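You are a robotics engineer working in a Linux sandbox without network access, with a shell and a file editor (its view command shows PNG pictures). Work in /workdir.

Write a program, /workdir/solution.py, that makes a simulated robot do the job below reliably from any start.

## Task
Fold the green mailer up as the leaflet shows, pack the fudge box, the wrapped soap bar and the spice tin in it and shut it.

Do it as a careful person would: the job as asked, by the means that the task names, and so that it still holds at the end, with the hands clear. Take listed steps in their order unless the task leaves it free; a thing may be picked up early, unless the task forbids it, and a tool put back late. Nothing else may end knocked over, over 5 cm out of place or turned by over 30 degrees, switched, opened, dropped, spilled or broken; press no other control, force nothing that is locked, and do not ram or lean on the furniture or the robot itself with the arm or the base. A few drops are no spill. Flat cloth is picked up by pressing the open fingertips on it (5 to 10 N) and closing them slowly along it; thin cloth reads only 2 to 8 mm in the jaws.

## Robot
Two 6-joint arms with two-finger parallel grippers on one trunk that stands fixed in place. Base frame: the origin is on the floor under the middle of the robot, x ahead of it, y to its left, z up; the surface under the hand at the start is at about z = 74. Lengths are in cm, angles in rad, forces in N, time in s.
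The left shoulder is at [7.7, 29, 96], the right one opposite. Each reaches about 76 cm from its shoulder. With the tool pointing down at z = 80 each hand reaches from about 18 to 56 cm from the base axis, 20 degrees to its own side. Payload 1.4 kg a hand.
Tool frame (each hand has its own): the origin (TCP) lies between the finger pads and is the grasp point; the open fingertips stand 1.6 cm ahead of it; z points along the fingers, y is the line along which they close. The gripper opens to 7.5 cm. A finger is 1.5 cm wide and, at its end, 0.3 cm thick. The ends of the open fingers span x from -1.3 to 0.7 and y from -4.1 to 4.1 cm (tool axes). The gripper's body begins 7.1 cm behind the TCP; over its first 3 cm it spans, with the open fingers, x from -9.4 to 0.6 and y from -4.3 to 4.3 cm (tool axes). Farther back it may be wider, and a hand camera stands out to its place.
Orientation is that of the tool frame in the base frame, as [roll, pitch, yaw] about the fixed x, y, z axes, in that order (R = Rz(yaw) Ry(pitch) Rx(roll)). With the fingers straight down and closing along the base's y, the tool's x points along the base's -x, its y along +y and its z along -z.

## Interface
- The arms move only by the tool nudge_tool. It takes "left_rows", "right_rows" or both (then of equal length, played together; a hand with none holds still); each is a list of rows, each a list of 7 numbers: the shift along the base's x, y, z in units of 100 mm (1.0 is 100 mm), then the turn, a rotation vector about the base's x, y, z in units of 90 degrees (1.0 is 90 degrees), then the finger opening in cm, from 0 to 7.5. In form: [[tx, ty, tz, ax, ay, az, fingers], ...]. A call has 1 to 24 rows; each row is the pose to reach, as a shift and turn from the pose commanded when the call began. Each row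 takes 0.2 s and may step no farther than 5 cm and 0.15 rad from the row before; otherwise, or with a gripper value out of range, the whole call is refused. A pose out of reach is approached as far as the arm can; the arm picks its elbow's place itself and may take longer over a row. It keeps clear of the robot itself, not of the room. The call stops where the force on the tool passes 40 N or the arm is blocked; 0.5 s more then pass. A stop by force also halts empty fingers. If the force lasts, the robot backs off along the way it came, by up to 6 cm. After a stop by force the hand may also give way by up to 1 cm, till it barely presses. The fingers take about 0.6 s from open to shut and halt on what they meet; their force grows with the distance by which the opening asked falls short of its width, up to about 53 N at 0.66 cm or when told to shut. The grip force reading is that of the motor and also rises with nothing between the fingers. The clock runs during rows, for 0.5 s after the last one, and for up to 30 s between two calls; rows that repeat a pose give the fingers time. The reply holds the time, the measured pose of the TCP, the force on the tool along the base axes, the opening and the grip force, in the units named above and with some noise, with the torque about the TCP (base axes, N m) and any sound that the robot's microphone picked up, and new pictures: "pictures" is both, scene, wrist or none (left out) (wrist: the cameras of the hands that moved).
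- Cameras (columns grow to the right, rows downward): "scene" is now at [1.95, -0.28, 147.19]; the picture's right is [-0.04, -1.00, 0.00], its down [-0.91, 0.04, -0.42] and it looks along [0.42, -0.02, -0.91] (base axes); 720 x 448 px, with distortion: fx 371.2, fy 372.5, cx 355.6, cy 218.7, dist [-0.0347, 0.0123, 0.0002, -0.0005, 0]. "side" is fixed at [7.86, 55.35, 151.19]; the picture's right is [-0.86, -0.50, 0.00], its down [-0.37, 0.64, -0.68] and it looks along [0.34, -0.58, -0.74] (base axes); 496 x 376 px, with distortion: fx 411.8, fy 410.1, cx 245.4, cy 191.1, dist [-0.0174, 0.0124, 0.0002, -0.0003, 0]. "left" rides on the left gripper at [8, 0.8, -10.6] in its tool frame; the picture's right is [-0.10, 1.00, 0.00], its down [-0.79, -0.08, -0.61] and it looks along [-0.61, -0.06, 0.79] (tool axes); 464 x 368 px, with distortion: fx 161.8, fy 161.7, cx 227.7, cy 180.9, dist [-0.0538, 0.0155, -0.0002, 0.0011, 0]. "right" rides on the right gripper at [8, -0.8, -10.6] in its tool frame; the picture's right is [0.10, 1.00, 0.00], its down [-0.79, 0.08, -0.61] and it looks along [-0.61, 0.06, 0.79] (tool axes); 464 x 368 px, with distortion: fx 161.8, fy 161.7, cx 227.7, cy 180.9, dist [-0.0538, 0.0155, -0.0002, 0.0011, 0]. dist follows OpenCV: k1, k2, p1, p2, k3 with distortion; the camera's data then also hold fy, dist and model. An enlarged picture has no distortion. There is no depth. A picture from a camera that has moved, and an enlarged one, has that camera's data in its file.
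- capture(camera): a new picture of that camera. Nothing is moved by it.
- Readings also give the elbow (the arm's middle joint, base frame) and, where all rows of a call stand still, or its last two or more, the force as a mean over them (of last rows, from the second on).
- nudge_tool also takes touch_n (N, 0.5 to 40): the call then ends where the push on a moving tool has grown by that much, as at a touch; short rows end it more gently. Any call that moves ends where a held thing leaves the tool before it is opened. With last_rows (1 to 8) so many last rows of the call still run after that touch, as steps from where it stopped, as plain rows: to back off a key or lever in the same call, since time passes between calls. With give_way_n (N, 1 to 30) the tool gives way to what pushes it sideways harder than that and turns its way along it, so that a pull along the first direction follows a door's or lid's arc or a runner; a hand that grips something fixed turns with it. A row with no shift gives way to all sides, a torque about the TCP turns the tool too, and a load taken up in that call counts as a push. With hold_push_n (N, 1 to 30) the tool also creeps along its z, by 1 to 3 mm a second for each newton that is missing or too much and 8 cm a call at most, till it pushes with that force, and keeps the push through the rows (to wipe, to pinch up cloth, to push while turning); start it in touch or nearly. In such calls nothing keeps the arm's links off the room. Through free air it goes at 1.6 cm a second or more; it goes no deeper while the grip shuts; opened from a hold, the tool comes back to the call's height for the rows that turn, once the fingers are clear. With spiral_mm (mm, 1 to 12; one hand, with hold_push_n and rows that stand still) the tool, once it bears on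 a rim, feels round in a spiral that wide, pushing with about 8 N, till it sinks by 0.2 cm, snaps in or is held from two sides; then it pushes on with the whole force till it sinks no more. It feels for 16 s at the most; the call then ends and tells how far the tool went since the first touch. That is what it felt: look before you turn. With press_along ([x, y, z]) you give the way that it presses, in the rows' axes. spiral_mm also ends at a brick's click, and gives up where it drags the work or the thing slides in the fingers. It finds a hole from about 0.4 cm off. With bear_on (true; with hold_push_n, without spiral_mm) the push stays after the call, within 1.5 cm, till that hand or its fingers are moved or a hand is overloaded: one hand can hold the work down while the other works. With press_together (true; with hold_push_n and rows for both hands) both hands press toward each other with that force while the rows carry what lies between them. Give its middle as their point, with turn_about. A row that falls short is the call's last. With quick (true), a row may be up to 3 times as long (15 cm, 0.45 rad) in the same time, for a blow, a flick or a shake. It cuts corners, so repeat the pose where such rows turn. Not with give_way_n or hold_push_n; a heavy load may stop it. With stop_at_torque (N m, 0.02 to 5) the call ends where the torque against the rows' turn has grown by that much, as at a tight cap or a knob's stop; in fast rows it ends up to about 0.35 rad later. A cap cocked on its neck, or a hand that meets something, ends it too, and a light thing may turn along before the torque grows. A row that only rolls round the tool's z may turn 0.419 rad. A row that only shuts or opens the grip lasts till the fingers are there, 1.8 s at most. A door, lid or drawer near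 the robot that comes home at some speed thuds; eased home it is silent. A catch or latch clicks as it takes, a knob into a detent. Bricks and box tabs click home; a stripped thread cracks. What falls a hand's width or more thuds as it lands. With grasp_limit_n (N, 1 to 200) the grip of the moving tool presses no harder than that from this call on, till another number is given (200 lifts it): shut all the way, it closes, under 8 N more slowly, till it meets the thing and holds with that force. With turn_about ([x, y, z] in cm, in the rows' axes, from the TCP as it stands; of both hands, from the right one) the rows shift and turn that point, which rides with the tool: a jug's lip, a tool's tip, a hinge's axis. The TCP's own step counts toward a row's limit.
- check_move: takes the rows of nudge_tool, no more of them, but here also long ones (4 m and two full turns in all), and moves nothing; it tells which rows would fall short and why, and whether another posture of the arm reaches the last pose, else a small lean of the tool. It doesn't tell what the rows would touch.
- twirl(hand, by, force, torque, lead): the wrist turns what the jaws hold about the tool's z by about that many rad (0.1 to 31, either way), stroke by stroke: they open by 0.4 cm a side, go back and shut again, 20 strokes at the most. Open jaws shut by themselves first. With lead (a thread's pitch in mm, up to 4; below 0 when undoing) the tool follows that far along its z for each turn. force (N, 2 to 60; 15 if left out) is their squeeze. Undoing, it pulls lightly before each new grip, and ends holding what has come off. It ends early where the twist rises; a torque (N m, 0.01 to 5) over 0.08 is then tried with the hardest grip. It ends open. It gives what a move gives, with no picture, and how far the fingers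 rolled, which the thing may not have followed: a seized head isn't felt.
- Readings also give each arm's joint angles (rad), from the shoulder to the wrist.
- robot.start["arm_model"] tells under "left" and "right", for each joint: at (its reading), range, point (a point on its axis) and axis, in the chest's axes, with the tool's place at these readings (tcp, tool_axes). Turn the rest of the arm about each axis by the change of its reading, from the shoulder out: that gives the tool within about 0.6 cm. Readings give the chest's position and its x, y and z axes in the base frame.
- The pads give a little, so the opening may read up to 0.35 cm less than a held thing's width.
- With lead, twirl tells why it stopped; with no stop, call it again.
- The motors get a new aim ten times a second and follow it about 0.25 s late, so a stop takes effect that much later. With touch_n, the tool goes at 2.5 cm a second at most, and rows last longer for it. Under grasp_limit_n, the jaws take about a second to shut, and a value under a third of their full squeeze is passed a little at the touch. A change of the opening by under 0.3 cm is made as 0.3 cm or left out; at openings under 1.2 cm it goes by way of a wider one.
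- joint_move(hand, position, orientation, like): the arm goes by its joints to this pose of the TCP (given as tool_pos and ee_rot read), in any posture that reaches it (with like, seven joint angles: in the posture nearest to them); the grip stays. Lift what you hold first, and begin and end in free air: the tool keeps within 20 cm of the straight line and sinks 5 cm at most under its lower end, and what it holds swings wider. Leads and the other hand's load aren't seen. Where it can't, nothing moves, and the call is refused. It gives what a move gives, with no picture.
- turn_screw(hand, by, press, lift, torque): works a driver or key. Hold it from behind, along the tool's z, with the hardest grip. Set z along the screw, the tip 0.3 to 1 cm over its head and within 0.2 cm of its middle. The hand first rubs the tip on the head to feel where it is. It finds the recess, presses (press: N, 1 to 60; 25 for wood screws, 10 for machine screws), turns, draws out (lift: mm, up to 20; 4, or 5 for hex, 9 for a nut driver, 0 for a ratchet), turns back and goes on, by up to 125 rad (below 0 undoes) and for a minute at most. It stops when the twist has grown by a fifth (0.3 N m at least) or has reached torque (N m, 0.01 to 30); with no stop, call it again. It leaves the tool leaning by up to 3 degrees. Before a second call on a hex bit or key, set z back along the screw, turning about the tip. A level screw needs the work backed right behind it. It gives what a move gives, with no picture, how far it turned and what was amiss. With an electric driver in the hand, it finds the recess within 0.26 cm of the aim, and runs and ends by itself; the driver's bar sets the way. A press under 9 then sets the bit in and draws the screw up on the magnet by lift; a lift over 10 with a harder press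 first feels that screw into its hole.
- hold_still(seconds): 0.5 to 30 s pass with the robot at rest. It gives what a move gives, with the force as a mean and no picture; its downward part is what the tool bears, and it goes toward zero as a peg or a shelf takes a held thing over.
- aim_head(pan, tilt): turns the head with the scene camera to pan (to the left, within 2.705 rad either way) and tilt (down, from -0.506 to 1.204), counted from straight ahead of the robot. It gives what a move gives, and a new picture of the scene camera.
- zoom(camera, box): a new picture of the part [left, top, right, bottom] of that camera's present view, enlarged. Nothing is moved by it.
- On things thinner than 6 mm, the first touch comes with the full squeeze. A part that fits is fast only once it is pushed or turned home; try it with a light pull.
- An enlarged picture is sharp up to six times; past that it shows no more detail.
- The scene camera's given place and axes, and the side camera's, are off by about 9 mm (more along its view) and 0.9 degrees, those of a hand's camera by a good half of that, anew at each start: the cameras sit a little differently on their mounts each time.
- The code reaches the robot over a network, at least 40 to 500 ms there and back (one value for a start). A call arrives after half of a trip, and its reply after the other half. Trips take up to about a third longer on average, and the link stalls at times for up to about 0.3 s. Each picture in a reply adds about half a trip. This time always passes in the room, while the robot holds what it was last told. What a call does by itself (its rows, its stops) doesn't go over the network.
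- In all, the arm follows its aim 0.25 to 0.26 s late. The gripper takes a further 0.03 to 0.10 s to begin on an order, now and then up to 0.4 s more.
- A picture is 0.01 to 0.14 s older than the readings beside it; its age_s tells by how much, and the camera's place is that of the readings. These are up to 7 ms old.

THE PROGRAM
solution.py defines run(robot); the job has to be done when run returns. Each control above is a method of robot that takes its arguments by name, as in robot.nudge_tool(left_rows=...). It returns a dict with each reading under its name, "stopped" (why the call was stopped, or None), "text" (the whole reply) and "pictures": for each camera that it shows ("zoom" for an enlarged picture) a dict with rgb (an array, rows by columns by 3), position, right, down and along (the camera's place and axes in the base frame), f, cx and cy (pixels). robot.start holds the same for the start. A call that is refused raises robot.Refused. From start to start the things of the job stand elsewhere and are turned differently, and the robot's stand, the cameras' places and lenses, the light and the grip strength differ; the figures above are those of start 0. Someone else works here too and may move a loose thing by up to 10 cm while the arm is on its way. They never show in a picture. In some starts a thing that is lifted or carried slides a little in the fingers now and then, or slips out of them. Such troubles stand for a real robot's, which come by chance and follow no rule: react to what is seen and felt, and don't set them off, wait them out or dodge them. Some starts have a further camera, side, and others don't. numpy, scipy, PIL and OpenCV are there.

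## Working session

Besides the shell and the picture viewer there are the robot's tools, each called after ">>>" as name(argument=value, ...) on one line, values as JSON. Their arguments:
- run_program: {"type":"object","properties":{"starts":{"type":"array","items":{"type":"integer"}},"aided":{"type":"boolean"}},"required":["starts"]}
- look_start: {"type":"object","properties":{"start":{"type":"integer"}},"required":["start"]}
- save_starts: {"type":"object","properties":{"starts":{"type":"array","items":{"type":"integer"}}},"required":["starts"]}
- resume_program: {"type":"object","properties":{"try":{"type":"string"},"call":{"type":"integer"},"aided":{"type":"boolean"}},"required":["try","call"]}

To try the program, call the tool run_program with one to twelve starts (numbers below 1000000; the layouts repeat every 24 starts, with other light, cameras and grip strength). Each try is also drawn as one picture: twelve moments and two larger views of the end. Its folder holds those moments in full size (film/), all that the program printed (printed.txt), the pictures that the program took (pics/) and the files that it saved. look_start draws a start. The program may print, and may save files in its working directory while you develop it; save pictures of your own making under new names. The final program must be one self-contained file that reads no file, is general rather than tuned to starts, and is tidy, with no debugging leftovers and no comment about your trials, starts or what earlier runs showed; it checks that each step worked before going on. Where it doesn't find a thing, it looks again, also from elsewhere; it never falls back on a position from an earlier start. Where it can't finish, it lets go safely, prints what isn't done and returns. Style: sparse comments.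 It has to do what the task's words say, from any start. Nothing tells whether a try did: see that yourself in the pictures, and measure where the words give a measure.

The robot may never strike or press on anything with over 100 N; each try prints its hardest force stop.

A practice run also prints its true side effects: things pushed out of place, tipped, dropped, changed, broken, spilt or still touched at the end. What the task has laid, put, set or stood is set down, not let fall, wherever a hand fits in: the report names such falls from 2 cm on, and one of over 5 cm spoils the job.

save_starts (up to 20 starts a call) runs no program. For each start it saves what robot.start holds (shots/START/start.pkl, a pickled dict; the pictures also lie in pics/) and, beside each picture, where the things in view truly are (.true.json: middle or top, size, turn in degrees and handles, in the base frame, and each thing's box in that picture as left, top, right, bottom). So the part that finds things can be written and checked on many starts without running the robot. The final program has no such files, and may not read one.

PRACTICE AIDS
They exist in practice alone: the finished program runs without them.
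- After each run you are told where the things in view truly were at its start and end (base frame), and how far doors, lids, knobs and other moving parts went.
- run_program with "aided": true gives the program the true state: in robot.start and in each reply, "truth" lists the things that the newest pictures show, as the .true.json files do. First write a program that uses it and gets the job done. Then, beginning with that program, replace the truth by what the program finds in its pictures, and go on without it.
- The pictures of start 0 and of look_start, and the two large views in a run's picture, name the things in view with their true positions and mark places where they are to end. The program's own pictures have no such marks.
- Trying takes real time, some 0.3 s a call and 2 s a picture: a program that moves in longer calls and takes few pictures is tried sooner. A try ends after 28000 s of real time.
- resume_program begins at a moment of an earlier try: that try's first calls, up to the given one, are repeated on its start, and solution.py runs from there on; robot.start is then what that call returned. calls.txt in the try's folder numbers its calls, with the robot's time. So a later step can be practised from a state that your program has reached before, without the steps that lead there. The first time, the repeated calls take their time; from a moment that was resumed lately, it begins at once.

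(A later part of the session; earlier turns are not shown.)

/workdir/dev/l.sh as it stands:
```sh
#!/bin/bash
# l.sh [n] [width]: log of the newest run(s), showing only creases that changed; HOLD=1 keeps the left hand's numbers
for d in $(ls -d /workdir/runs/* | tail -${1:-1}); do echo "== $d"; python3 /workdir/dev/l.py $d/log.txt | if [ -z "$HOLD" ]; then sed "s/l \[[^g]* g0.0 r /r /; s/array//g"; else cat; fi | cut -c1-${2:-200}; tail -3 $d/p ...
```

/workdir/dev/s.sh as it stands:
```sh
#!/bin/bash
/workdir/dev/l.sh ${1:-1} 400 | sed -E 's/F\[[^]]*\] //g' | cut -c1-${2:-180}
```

>>> resume_program(try="068_start7", call=287, aided=true)

```text
start 7: the program ran to its end; ended at 682 s after 24 calls; force stops 0; side effects: none; picture: runs/071_start7/film.png
truly, at the start (base frame, cm): green mailer middle [36.7, -3.3, 74.1], turned -53.0 degrees; fudge box middle [35.0, -34.4, 75.0], turned -104.0 degrees; green mailer inside top [37.0, -3.1, 74.3], turned -53.0 degrees; wrapped soap bar middle [49.4, -33.0, 75.0], turned -94.0 degrees; spice tin middle [44.8, 30.7, 75.0], turned -104.0 degrees; green mailer right front ear middle [37.0, -18.1, 74.1], turned to -0.0 degrees (shut 90.0, open 0.0); green mailer front wall middle [29.7, -8.5, 74.1], turned to 0.0 degrees (shut 90.0, open 0.0); green mailer right outer wall middle [44.4, -13.7, 74.1], turned to -0.0 degrees (shut 90.0, open 0.0); green mailer right wall top middle [46.4, -16.4, 74.1], turned to 0.0 degrees (shut 90.0, open 0.0); green mailer left outer wall middle [28.9, 7.0, 74.1], turned to -0.0 degrees (shut 90.0, open 0.0); green mailer left wall top middle [26.9, 9.7, 74.1], turned to 0.0 degrees (shut 90.0, open 0.0); green mailer right inner wall middle [48.4, -19.1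, 74.1], turned to 0.0 degrees (shut 90.0, open 0.0); green mailer left front ear middle [22.6, 1.2, 74.1], turned to -0.0 degrees (shut 90.0, open 0.0); green mailer left inner wall middle [24.9, 12.4, 74.1], turned to 0.0 degrees (shut 90.0, open 0.0); green mailer left back ear middle [36.3, 11.4, 74.1], turned to 0.0 degrees (shut 90.0, open 0.0); green mailer back wall middle [43.6, 1.9, 74.1], turned to -0.0 degrees (shut 90.0, open 0.0)
truly, at the end (base frame, cm): green mailer middle [41.4, 2.1, 74.1], turned -102.0 degrees; fudge box middle [40.8, -2.3, 75.3], turned -12.0 degrees; green mailer inside top [41.8, 2.0, 74.3], turned -102.0 degrees; wrapped soap bar middle [42.9, 8.4, 75.3], turned -13.0 degrees; spice tin middle [40.0, 3.9, 75.3], turned -107.0 degrees; green mailer right lid wing middle [43.0, -8.7, 85.8], turned to 47.6 degrees (shut 90.0, open 0.0); green mailer left wall top middle [43.3, 11.4, 80.3], turned to 77.9 degrees (shut 90.0, open 0.0); green mailer left front ear middle [40.2, 12.1, 77.1], turned to 89.5 degrees (shut 90.0, open 0.0); green mailer left lid wing middle [46.8, 11.0, 85.7], turned to 60.6 degrees (shut 90.0, open 0.0); green mailer right wall top middle [39.4, -7.2, 80.3], turned to 80.6 degrees (shut 90.0, open 0.0); green mailer left outer wall middle [43.4, 11.8, 77.2], turned to 89.7 degrees (shut 90.0, open 0.0); green mailer left inner wall middle [43.3, 11.1, 77.4], turned to 101.2 degrees (shut 90.0, open 0.0); green mailer right outer wall middle [39.3, -7.5, 77.2], turned to 89.6 degrees (shut 90.0, open 0.0); green mailer right inner wall middle [39.5, -6.8, 77.4], turned to 98.6 degrees (shut 90.0, open 0.0); green mailer right front ear middle [36.3, -6.5, 77.1], turned to 89.5 degrees (shut 90.0, open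 0.0); green mailer front wall middle [35.8, 3.3, 77.2], turned to 89.5 degrees (shut 90.0, open 0.0)
truly, parts that move: green mailer right front ear turns from 90 (shut) to 0 (open) degrees: -0 at the start, -0 to 89.5 on the way, 89.5 at the end; green mailer front wall turns from 90 (shut) to 0 (open) degrees: 0 at the start, 0 to 89.5 on the way, 89.5 at the end; green mailer right outer wall turns from 90 (shut) to 0 (open) degrees: -0 at the start, -0 to 89.6 on the way, 89.6 at the end; green mailer right wall top turns from 90 (shut) to 0 (open) degrees: 0 at the start, 0 to 81.6 on the way, 80.6 at the end; green mailer left outer wall turns from 90 (shut) to 0 (open) degrees: -0 at the start, -0 to 89.7 on the way, 89.7 at the end; green mailer left wall top turns from 90 (shut) to 0 (open) degrees: 0 at the start, 0 to 78.8 on the way, 77.9 at the end; green mailer right inner wall turns from 90 (shut) to 0 (open) degrees: 0 at the start, 0 to 98.6 on the way, 98.6 at the end; green mailer left front ear turns from 90 (shut) to 0 (open) degrees: -0 at the start, -0 to 89.5 on the way, 89.5 at the end
```

```bash
cd /workdir; dev/s.sh 1 200 | tail -40
```

```text
== /workdir/runs/071_start7
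r [3.1 4.7 19.9] X[-0 1 -0] g0.2 [290] box [39.5, 0.6, 74.1] -89 tilt 0 | front=89 back=90 lid=5 flap=7 LO=90 LT=79 LFE=90 LW=53 RO=90 RT=82 RI=98 RW=49
r [2.9 3.5 17.1] X[0 2 -4] g0.2 [291] box [39.6, 0.6, 74.2] -89 tilt 0 | lid=3 flap=79 RFE=90
r [3.1 1.1 15.3] X[-0 -0 -5] g5.1 [292] box [39.6, 0.6, 74.1] -89 tilt 0 | lid=8 flap=65
r [3.2 -0.2 14.2] X[-0 1 -7] g7.1 [293] | flap=80
r [3.3 -0.6 12.3] X[-0 2 -6] g7.1 [294] | lid=11 flap=114
r [3.9 -0.4 9.9] X[0 0 -3] g7.0 [295] box [39.7, 0.5, 74.1] -89 tilt 0 | lid=6 flap=137
[299] flap box [40.5, -0.6, 74.1] -85 tilt 0 | lid=-1 flap=70 LI=101 LBE=90
CHECKPOINT flap call 299 
l [-6.9 3.1 15.6] X[4 0 1] g7.5 r [7 3.1 16.2] X[-5 0 -0] g7.3 [301] box [40.0, 2.5, 74.4] -92 tilt 3 | lid=-3 flap=76 LW=119
l [-6.4 1.5 13.9] X[1 0 0] g7.2 r [6 1.7 14.6] X[0 0 -1] g7.4 [302] box [40.8, 2.1, 74.1] -98 tilt 0 | lid=4 flap=88 LW=108 RW=62
l [-6.7 0.7 12.7] X[-1 -0 2] g6.5 r [6.2 0.9 14.2] X[-0 -0 -2] g6.5 [303] box [41.0, 2.0, 74.1] -100 tilt 0 | lid=8 flap=100 LW=98 RW=69
l [-6.8 -1.3 11.6] X[-1 1 2] g5.9 r [6.2 -0.7 13.4] X[0 -0 -2] g6.0 [304] box [41.1, 2.0, 74.1] -100 tilt 0 | lid=10 flap=108 LW=69
l [-6.9 -2.5 10.5] X[-1 0 2] g5.6 r [6.3 -1.9 12.6] X[-1 -0 -3] g5.5 [305] box [41.1, 2.1, 74.1] -100 tilt 0 | lid=12 flap=112 LW=61 RW=72
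l [-7.2 -2.7 9 ] X[-0 -1 -0] g4.5 r [6.3 -2.8 11.4] X[1 -0 -5] g4.3 [306] box [41.3, 2.1, 74.4] -102 tilt 2 | lid=4 RW=67
[308] low box [41.4, 2.1, 74.4] -102 tilt 2 | 
[311] lowered box [41.4, 2.1, 74.1] -102 tilt 0 | lid=2 RW=48
CHECKPOINT lowered call 311 
```

```bash
cd /workdir; wc -l dev/*.py; ls runs | tail -5
```

```text
  327 dev/core.py
   97 dev/devtools.py
   17 dev/exp01.py
   20 dev/exp02.py
   33 dev/exp03.py
   17 dev/exp04.py
   16 dev/exp05.py
   22 dev/exp06.py
    8 dev/exp07.py
   18 dev/exp08.py
   26 dev/exp09.py
   22 dev/fitk.py
    5 dev/j.py
   16 dev/l.py
  130 dev/lib.py
   14 dev/mont.py
   93 dev/plan.py
   16 dev/rect.py
  567 dev/steps1.py
   13 dev/t1.py
   11 dev/t2.py
    8 dev/t3.py
   15 dev/t4.py
    7 dev/t5.py
 1518 total
067_start7
068_start7
069_start7
070_start7
071_start7
```

```bash
cd /workdir; cat dev/core.py
```

```text
import re
import numpy as np
import cv2
from scipy.spatial.transform import Rotation as Rot

HANDS = ("left", "right")
SIDE = {"left": -1, "right": 1}
OTHER = {"left": "right", "right": "left"}
TABLE = 74.0
rad = np.radians


def A(*a):
    return np.array(a, float)


def unit(v):
    v = np.asarray(v, float)
    return v / np.linalg.norm(v)


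def rot(axis, angle):
    return cv2.Rodrigues(unit(axis) * float(angle))[0]


def rotvec(R):
    return Rot.from_matrix(R).as_rotvec()


def turned(vec):
    return cv2.Rodrigues(np.asarray(vec, float))[0]


def frame(z, x):
    z = unit(z)
    x = np.asarray(x, float)
    x = unit(x - z * (x @ z))
    return np.stack([x, np.cross(z, x), z], 1)


DOWN = frame([0, 0, -1], [-1, 0, 0])
TIP = A(0, 0, 1.6)


class Kinematics:
    USED = [0, 1, 3, 4, 5, 6]

    def __init__(self, model, chest):
        self.at = np.array(model["at"])[self.USED]
        self.range = np.array(model["range"])[self.USED]
        self.point = np.array(model["point"])[self.USED] + chest
        self.axis = np.array([unit(model["axis"][i]) for i in self.USED])
        self.tcp = np.array(model["tcp"]) + chest
        u, _, vt = np.linalg.svd(np.array(model["tool_axes"]).T)
        self.R = u @ vt

    def chain(self, q):
        R, t, points, axes = np.eye(3), np.zeros(3), [], []
        for p, a, d in zip(self.point, self.axis, q - self.at):
            points.append(R @ p + t)
            axes.append(R @ a)
            Ri = turned(a * d)
            t = R @ (p - Ri @ p) + t
            R = R @ Ri
        return R @ self.tcp + t, R @ self.R, np.array(points), np.array(axes)

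    def pose(self, q):
        return self.chain(q)[:2]

    def solve(self, p, R, q):
        for _ in range(50):
            pq, Rq, points, axes = self.chain(q)
            e = np.r_[p - pq, 20 * rotvec(R @ Rq.T)]
            if np.linalg.norm(e) < 3e-3:
                break
            J = np.r_[np.cross(axes, pq - points).T, 20 * axes.T]
            dq = J.T @ np.linalg.solve(J @ J.T + 0.5 * np.eye(6), e)
            dq *= min(1, 0.4 / (np.abs(dq).max() + 1e-9))
            q = np.clip(q + dq, self.range[:, 0] + 0.04, self.range[:, 1] - 0.04)
        return q, np.linalg.norm(e)

    def levers(self, q, at=TIP):
        p, R, points, axes = self.chain(q)
        return np.cross(axes, p + R @ at - points)


class Goal:
    """A pose of the TCP, a finger opening, and the force the fingertips are to exert there."""

    def __init__(self, p, R, grip=None, force=(0, 0, 0), by_joints=False):
        self.p, self.R, self.grip = np.asarray(p, float), R, grip
        self.force, self.by_joints = np.asarray(force, float), by_joints


class Arm:
    """Turns wanted poses into commands that allow for the joints' friction and softness."""
    BAND = A(0.005, 0.017, 0.014, 0.018, 0.018, 0.015)
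    STIFF = A(80, 80, 80, 10, 10, 10)

    def __init__(self, hand, start):
        self.hand = hand
        self.kin = Kinematics(start["arm_model"][hand], np.array(start["chest position"]))
        self.read(start)
        self.grip, self.contact = self.width, TIP
        self.rebase()

    def read(self, reply):
        h = self.hand
        self.p = np.array(reply[h + "_tool_pos"], float)
        self.R = Rot.from_euler("xyz", reply[h + "_ee_rot"]).as_matrix()
        self.q = self.kin.solve(self.p, self.R, np.array(reply[h + "_joint angles"])[Kinematics.USED])[0]
        self.width = reply[h + "_grip_width"]
        self.felt = np.array(reply[h + "_wrist_force"], float)

    def rebase(self):
        self.sent = (self.p, self.R)
        self.want, self.lead, self.force = self.q, np.zeros(6), np.zeros(3)

    @property
    def tip(self):
        return self.p + self.R @ TIP

    def path(self, goal, q, force, speed):
        p, R = self.kin.pose(q)
        if goal.by_joints:
            q1, miss = self.kin.solve(goal.p, goal.R, q)
            probe = [self.kin.pose(q + (q1 - q) * s)[0] for s in np.linspace(0, 1, 7)]
            length = np.linalg.norm(np.diff(probe, axis=0), axis=1).sum()
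            n = int(max(length / speed, np.abs(q1 - q).max() / 0.08)) + 1
            qs = [q + (q1 - q) * (i + 1) / n for i in range(n)]
        else:
            turn = rotvec(goal.R @ R.T)
            n = int(max(np.linalg.norm(goal.p - p) / speed, np.linalg.norm(turn) / 0.08,
                        np.linalg.norm(goal.force - force) / 4)) + 1
            qs, miss = [], 0
            for s in np.arange(1, n + 1) / n:
                q, e = self.kin.solve(p + (goal.p - p) * s, turned(turn * s) @ R, q)
                qs.append(q)
                miss = max(miss, e)
        if miss > 0.5: print("  IK miss", self.hand, round(miss, 2), goal.p, qs[-1])  # DEV
        return np.array([np.r_[q, force + (goal.force - force) * (i + 1) / len(qs)] for i, q in enumerate(qs)])

    def command(self, q, force, grip):
        self.lead = np.clip(self.lead + (q - self.want) * 4, -np.maximum(self.BAND, -self.lead),
                            np.maximum(self.BAND, self.lead))
        self.want, self.force, self.grip = q, force, grip
        aim = q + self.lead + self.kin.levers(q, self.contact) @ force / 100 / self.STIFF
        return self.kin.pose(np.clip(aim, self.kin.range[:, 0] + 0.01, self.kin.range[:, 1] - 0.01)) + (grip,)

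    @property
    def exerted(self):
        """The force that the fingertips exert, judged by how far they fall short."""
        p, R = self.kin.pose(self.want)
        levers = self.kin.levers(self.q)
        return self.force + np.linalg.solve(levers.T / self.STIFF @ levers / 100, p + R @ TIP - self.tip)

    def correct(self):
        error = self.want - self.q
        held = self.kin.solve(*self.sent, self.q)[0] - self.q
        way = np.sign(error)
        self.lead = np.where(np.abs(error) > 0.002, way * np.clip(held * way, 0.85 * self.BAND, 0.05), held - error)
        return self.command(self.want, self.force, self.grip)


class Body:
    def __init__(self, robot):
        self.robot = robot
        self.reply = robot.start
        self.arm = {h: Arm(h, robot.start) for h in HANDS}

    def take(self, reply):
        self.reply = reply
        for arm in self.arm.values():
            arm.read(reply)
        return reply

    def move(self, speed=2.5, rest=0, **ways):
        """Runs each hand through its goals; the hands reach their n-th goals together."""
        options = {k: ways.pop(k) for k in list(ways) if k not in HANDS}
        rows = {h: [] for h in ways}
        for i in range(max(map(len, ways.values()))):
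            goals = {h: w[min(i, len(w) - 1)] for h, w in ways.items()}
            parts = {}
            for h, goal in goals.items():
                arm = self.arm[h]
                parts[h] = np.vstack([np.r_[arm.want, arm.force], arm.path(goal, arm.want, arm.force, speed)])
            n = max(len(part) for part in parts.values()) - 1
            for h, part in parts.items():
                arm = self.arm[h]
                grips = np.linspace(arm.grip, arm.grip if goals[h].grip is None else goals[h].grip, n + 1)[1:]
                for s, grip in zip(np.arange(1, n + 1) / n * (len(part) - 1), grips):
                    k = min(int(s), len(part) - 2)
                    state = part[k] + (part[k + 1] - part[k]) * (s - k)
                    rows[h].append(arm.command(state[:6], state[6:], grip))
        return self.send({h: r + r[-1:] * rest for h, r in rows.items()}, **options)

    def settle(self, *hands, within=0.15, tries=2):
        for _ in range(tries):
            off = [h for h in hands if self.lag(h) > within]
            if not off:
                break
            self.send({h: [self.arm[h].correct()] * 2 for h in off})

    def lag(self, hand):
        arm = self.arm[hand]
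        p, R = arm.kin.pose(arm.want)
        return np.linalg.norm(p + R @ TIP - arm.tip)

    def fingers(self, rest=3, **grips):
        options = {k: grips.pop(k) for k in list(grips) if k not in HANDS}
        for h, grip in grips.items():
            self.arm[h].grip = grip
        return self.send({h: [self.arm[h].sent + (grip,)] * rest for h, grip in grips.items()}, **options)

    def send(self, rows, carrying=False, **options):
        """Plays the rows; False if they were cut short. Card that brushes both fingers does not count as a load."""
        while any(rows.values()):
            rows = self.split(rows)
            args = dict(options)
            for h, seq in rows.items():
                p0, R0 = self.arm[h].sent
                args[h + "_rows"] = [[*map(float, (p - p0) / 10), *map(float, rotvec(R @ R0.T) / (np.pi / 2)), float(g)]
                                     for p, R, g in seq[:24]]
                self.arm[h].sent = seq[:24][-1][:2]
            reply = self.take(self.robot.nudge_tool(**args))
            played = 24
            lost = re.search(r"stopped in row (\d+).*left the tool", reply["text"])
            short = [h for h in rows if h + " hand out of reach" in reply["text"]]
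            if lost and not carrying:
                played = int(lost.group(1)) - 1
                for h, arm in self.arm.items():
                    rows.setdefault(h, [arm.sent + (arm.grip,)] * max(map(len, rows.values())))
                    arm.sent = (arm.p, arm.R)
            elif reply["stopped"] or short:
                for h in (HANDS if reply["stopped"] else short):
                    self.arm[h].rebase()
                return False
            rows = {h: seq[played:] for h, seq in rows.items()}
        return True

    def split(self, rows):
        out = {h: [] for h in rows}
        last = {h: self.arm[h].sent for h in rows}
        for step in zip(*rows.values()):
            step = dict(zip(rows, step))
            turn = {h: rotvec(step[h][1] @ last[h][1].T) for h in rows}
            n = 1 + int(max(max(np.linalg.norm(step[h][0] - last[h][0]) / 4.8, np.linalg.norm(turn[h]) / 0.145) for h in rows))
            for h, (p, R, grip) in step.items():
                p0, R0 = last[h]
                out[h] += [(p0 + (p - p0) * s, turned(turn[h] * s) @ R0, grip) for s in np.arange(1, n + 1) / n]
                last[h] = (p, R)
        return out


# The mailer: u runs along it to the right, v toward the lid, z up. Each panel has its parent,
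# a point and the axis of its crease, and its outline on the flat blank.
CARD = 0.3


def blank_panels():
    notch = [(1.05 * np.cos(a), -11.88 + 1.05 * np.sin(a)) for a in np.linspace(np.pi, 0, 5)]
    corner = [(8.3, 22.8), (8.3, 26.3), (7.8, 27.55), (6.5, 28.1)]
    panels = {
        "base": (None, None, None, [(-9.8, -5.65), (9.8, -5.65), (9.8, 5.65), (-9.8, 5.65)]),
        "front": ("base", (0, -5.65), (-1, 0), [(-9.55, -11.88)] + notch + [(9.55, -11.88), (9.55, -5.65), (-9.55, -5.65)]),
        "back": ("base", (0, 5.65), (1, 0), [(-9.55, 5.65), (9.55, 5.65), (9.55, 11.75), (-9.55, 11.75)]),
        "lid": ("back", (0, 11.75), (1, 0), [(-8.75, 11.75), (8.75, 11.75), (8.75, 22.8), (-8.75, 22.8)]),
        "flap": ("lid", (0, 22.8), (1, 0), corner + [(-u, v) for u, v in corner[::-1]]),
    }
    ear = [(9.5, 6.1), (14.3, 6.1), (14.7, 6.5), (14.7, 10.1), (12.25, 11.5), (9.5, 11.65)]
    sides = {
        "outer": ("base", 9.8, [(9.8, -5.8), (15.93, -5.8), (15.93, 5.8), (9.8, 5.8)]),
        "top": ("outer", 15.93, [(15.93, -5.4), (16.57, -5.4), (16.57, 5.4), (15.93, 5.4)]),
        "inner": ("top", 16.57, [(16.57, -5.4), (22.55, -5.1), (22.55, 5.1), (16.57, 5.4)]),
        "front ear": ("front", 9.5, [(u, -v) for u, v in ear[::-1]]),
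        "back ear": ("back", 9.5, ear),
        "wing": ("lid", 8.73, [(8.73, 11.95), (9.9, 12.2), (11.1, 12.9), (12.5, 14.5), (13.95, 16.8), (13.95, 20.4), (8.73, 22.2)]),
    }
    for h, s in SIDE.items():
        for name, (parent, u, outline) in sides.items():
            parent = parent if parent in ("base", "front", "back", "lid") else h + " " + parent
            panels[h + " " + name] = (parent, (s * u, 0), (0, -s), [(s * a, b) for a, b in outline[::s]])
    return panels


PANELS = blank_panels()
CREASES = [name for name in PANELS if name != "base"]


class Mailer:
    """Where the mailer lies, and how far each crease is folded (degrees)."""

    def __init__(self, origin, R, folds=None):
        self.origin, self.R = np.asarray(origin, float), R
        self.fold = dict.fromkeys(CREASES, 0.0) | dict(folds or {})

    @staticmethod
    def at(x, y, turn=0.0, folds=None):
        return Mailer(A(x, y, TABLE), rot([0, 0, 1], turn - np.pi / 2), folds)

    @property
    def turn(self):
        return np.arctan2(self.R[1, 1], self.R[0, 1])

    def but(self, folds):
        return Mailer(self.origin, self.R, self.fold | folds)

    def point(self, u, v, z=0.0):
        return self.origin + self.R @ A(u, v, z)

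    def placed(self):
        out = {}
        for name, (parent, pivot, axis, _) in PANELS.items():
            if parent is None:
                out[name] = (self.R, self.origin + self.R[:, 2] * CARD / 2)
                continue
            R, t = out[parent]
            Rc, p = turned(A(*axis, 0) * rad(self.fold[name])), A(*pivot, 0)
            out[name] = (R @ Rc, R @ (p - Rc @ p) + t)
        return out

    def goal(self, hand, tip, z, x, grip=None, force=(0, 0, 0), at=TIP, by_joints=False):
        """A goal given for the right hand in the mailer's axes; the left hand gets its mirror image."""
        mirror = A(SIDE[hand], 1, 1)
        R = self.R @ frame(mirror * z, mirror * x)
        at = at * A(1, SIDE[hand], 1)
        return Goal(self.point(*(mirror * tip)) - R @ at, R, grip, self.R @ (mirror * force), by_joints)
```

```bash
cd /workdir; cat dev/devtools.py; cat dev/exp07.py; cat dev/mk.sh dev/s.sh
```

```text
import json, pickle, os, builtins
def print(*a, **k):
    with open("log.txt", "a") as f: builtins.print(*a, file=f)
np.set_printoptions(precision=2, suppress=True, linewidth=200)
TRUE = {"front wall": "front", "back wall": "back", "lid": "lid"}
for _h in HANDS:
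    TRUE.update({f"{_h} outer wall": f"{_h} outer", f"{_h} wall top": f"{_h} top", f"{_h} inner wall": f"{_h} inner",
                 f"{_h} front ear": f"{_h} front ear", f"{_h} back ear": f"{_h} back ear", f"{_h} lid wing": f"{_h} wing"})
def short(n): return "".join(w[0] for w in n.split()).upper() if " " in n else n
class Spy:
    """Wraps the robot in development: logs odd reply lines and collects the truth."""
    def __init__(s, robot):
        s.robot = robot; s.start = robot.start; s.Refused = robot.Refused; s.things = {}; s.n = 0; s.t = 0; s.cam = {}; s.fresh = set(); s.log = []
        s.note(robot.start, "start")
    def note(s, r, name):
        s.t = r.get("t", s.t); s.cam.update(r.get("pictures") or {})
        for l in r["text"].split("\n"):
            if not re.match(r"(t:|stops so far|left_|right_|chest|head pan|(left|right) joints allow|[0-9.]+ times|$)", l) and name != "check_move": print(f"  >>[{s.n}]", l[:230])
        s.fresh = set()
        for t in r.get("truth") or []:
            n = t["name"].replace("green mailer ", ""); n = TRUE.get(n, "flap" if "flap" in n else n)
            s.things[n] = t; s.fresh.add(n)
        s.derive()
    def derive(s):
        T = s.things; F = s.fresh
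        if "green mailer" not in F: return
        c = A(*T["green mailer"]["centre"]); a = rad(T["green mailer"]["yaw"])
        vs = [A(*T[f"{h} {n}"]["axis"]) * -SIDE[h] for h in HANDS for n in ("outer", "top", "inner") if f"{h} {n}" in F]
        us = [(A(*T[f"{h} outer"]["pivot"]) - c) * SIDE[h] for h in HANDS if f"{h} outer" in F]
        u = unit(sum(us)) if us else A(np.cos(a), np.sin(a), 0)
        v = unit(sum(vs)) if vs else np.cross([0, 0, 1], u); v = unit(v - u * (u @ v)); w = np.cross(u, v)
        s.R = np.stack([u, v, w], 1); s.c = c
        def ang(part, sign):
            d = [A(*T[f"{h} {part}"]["axis"]) * -SIDE[h] for h in HANDS if f"{h} {part}" in F]
            return np.degrees(np.arctan2(sign * sum(d) @ w, sum(d) @ v)) if d else None
        def put(n, val):
            if n not in F and val is not None: T[n] = dict(now=(val + 60) % 360 - 60); F.add(n)
        put("front", ang("front ear", -1)); put("back", ang("back ear", 1))
        l = ang("wing", 1)
        if l is not None and "back" in T: put("lid", l - T["back"]["now"])
    def __getattr__(s, name):
        f = getattr(s.robot, name)
        def call(*a, **k):
            r = f(*a, **k); s.n += 1; s.note(r, name); return r
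        return call
    def mailer(s):
        t = s.things["green mailer"]; a = rad(t["yaw"] + 90); a = (a + np.pi / 2) % np.pi - np.pi / 2
        return Mailer.at(t["centre"][0], t["centre"][1], a, {n: v["now"] for n, v in s.things.items() if "now" in v})
    def state(s, tag=""):
        t = s.things["green mailer"]
        print(f"[{s.n}] {tag} box {t['centre']} {t['yaw']:.0f} tilt {t['tilt']} | " + " ".join(f"{short(n)}={s.things[n]['now']:.0f}" + ("" if n in s.fresh else "?") for n in CREASES if n in s.things))
    def look(s, P, half, cam="scene"):
        c = s.cam[cam]; d = np.asarray(P) - c["position"]; z = d @ c["along"]
        x = c["cx"] + c["f"] * (d @ c["right"]) / z; y = c["cy"] + c["f"] * (d @ c["down"]) / z
        H, W = c["rgb"].shape[:2]; w = min(W / 2, c["f"] * half / z); hh = w * H / W
        x = np.clip(x, w, W - w); y = np.clip(y, hh, H - hh)
        return s.zoom(camera=cam, box=[int(x - w), int(y - hh), int(x + w), int(y + hh)])
def tips(b, m, hands=HANDS):
    return " ".join(f"{h[0]} {m.R.T @ (b.arm[h].tip - m.origin)} F{m.R.T @ b.arm[h].felt} g{b.arm[h].width:.1f}" for h in hands)
def checkpoint(b, name, extra=None):
    s = b.robot
    st = {k: v for k, v in s.start.items() if k != "pictures"}
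    pickle.dump(dict(n=s.n, start=st, arm={h: {k: v for k, v in vars(a).items() if k != "kin"} for h, a in b.arm.items()}, things=s.things, cam=s.cam, extra=extra, hold=vars(b.hold) if hasattr(b, "hold") else None), open(f"ck_{name}.pkl", "wb"))
    print(f"CHECKPOINT {name} call {s.n}")
def begin(robot, resume=None):
    s = Spy(robot)
    if not resume: return Body(s), s, None
    ck = pickle.load(open("/workdir/runs/%s/ck_%s.pkl" % resume, "rb"))
    s.start = ck["start"]; s.things = ck["things"] | s.things; s.cam = ck["cam"] | s.cam; s.n = ck["n"]
    b = Body(s)
    for h, a in b.arm.items(): vars(a).update(ck["arm"][h])
    if ck.get("hold"): b.hold = Goal(0, 0); vars(b.hold).update(ck["hold"])
    return b, s, ck["extra"]
def see(b, tag, half=30, side=True):
    s = b.robot; m = s.mailer(); P = m.point(0, 4, 3)
    if side and "side" in s.cam: s.look(P, half, "side")
    f = set(s.fresh); s.look(P, half); s.fresh |= f
    s.state(tag); return s.mailer()
LOG = []
_take = Body.take
def _logtake(b, r):
    _take(b, r)
    for h, a in b.arm.items(): LOG.append(dict(h=h, n=b.robot.n, q=a.q, cmd=a.kin.solve(*a.sent, a.q)[0], F=a.felt, M=np.array(r[h + "_moment"]), want=a.want, ff=a.force, lead=a.lead, stop=r["stopped"]))
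    pickle.dump(LOG, open("log.pkl", "wb"))
    return r
Body.take = _logtake
def tips(b, m, hands=HANDS):
    return " ".join(f"{h[0]} {np.round(m.R.T @ (b.arm[h].tip - m.origin), 1)} F{np.round(m.R.T @ b.arm[h].felt)} X{np.round(m.R.T @ b.arm[h].exerted)} g{b.arm[h].width:.1f}" for h in hands)

_send = Body.send
def _strict(b, rows, **k):
    ok = _send(b, rows, **k)
    if not ok and not k.get("touch_n") and not getattr(b, "lenient", 0):
        see(b, "ABORT"); raise RuntimeError("stopped")
    return ok
Body.send = _strict

def run(robot):
    b, s, _ = begin(robot, ("068_start7", "wings"))
    m = s.mailer()
    bend_flap(b, m, "right"); m = see(b, "flap", 20); checkpoint(b, "flap")
    lower_lid(b, m); m = see(b, "lowered", 20); checkpoint(b, "lowered")
    if m.fold["lid"] < 20: return
    tuck(b, m, "right"); park(b); m = see(b, "shut", 20); checkpoint(b, "shut")
#!/bin/bash
cd /workdir; cat dev/core.py dev/devtools.py dev/steps1.py dev/${1:-exp07}.py > solution.py; python3 -m py_compile solution.py
#!/bin/bash
/workdir/dev/l.sh ${1:-1} 400 | sed -E 's/F\[[^]]*\] //g' | cut -c1-${2:-180}
```

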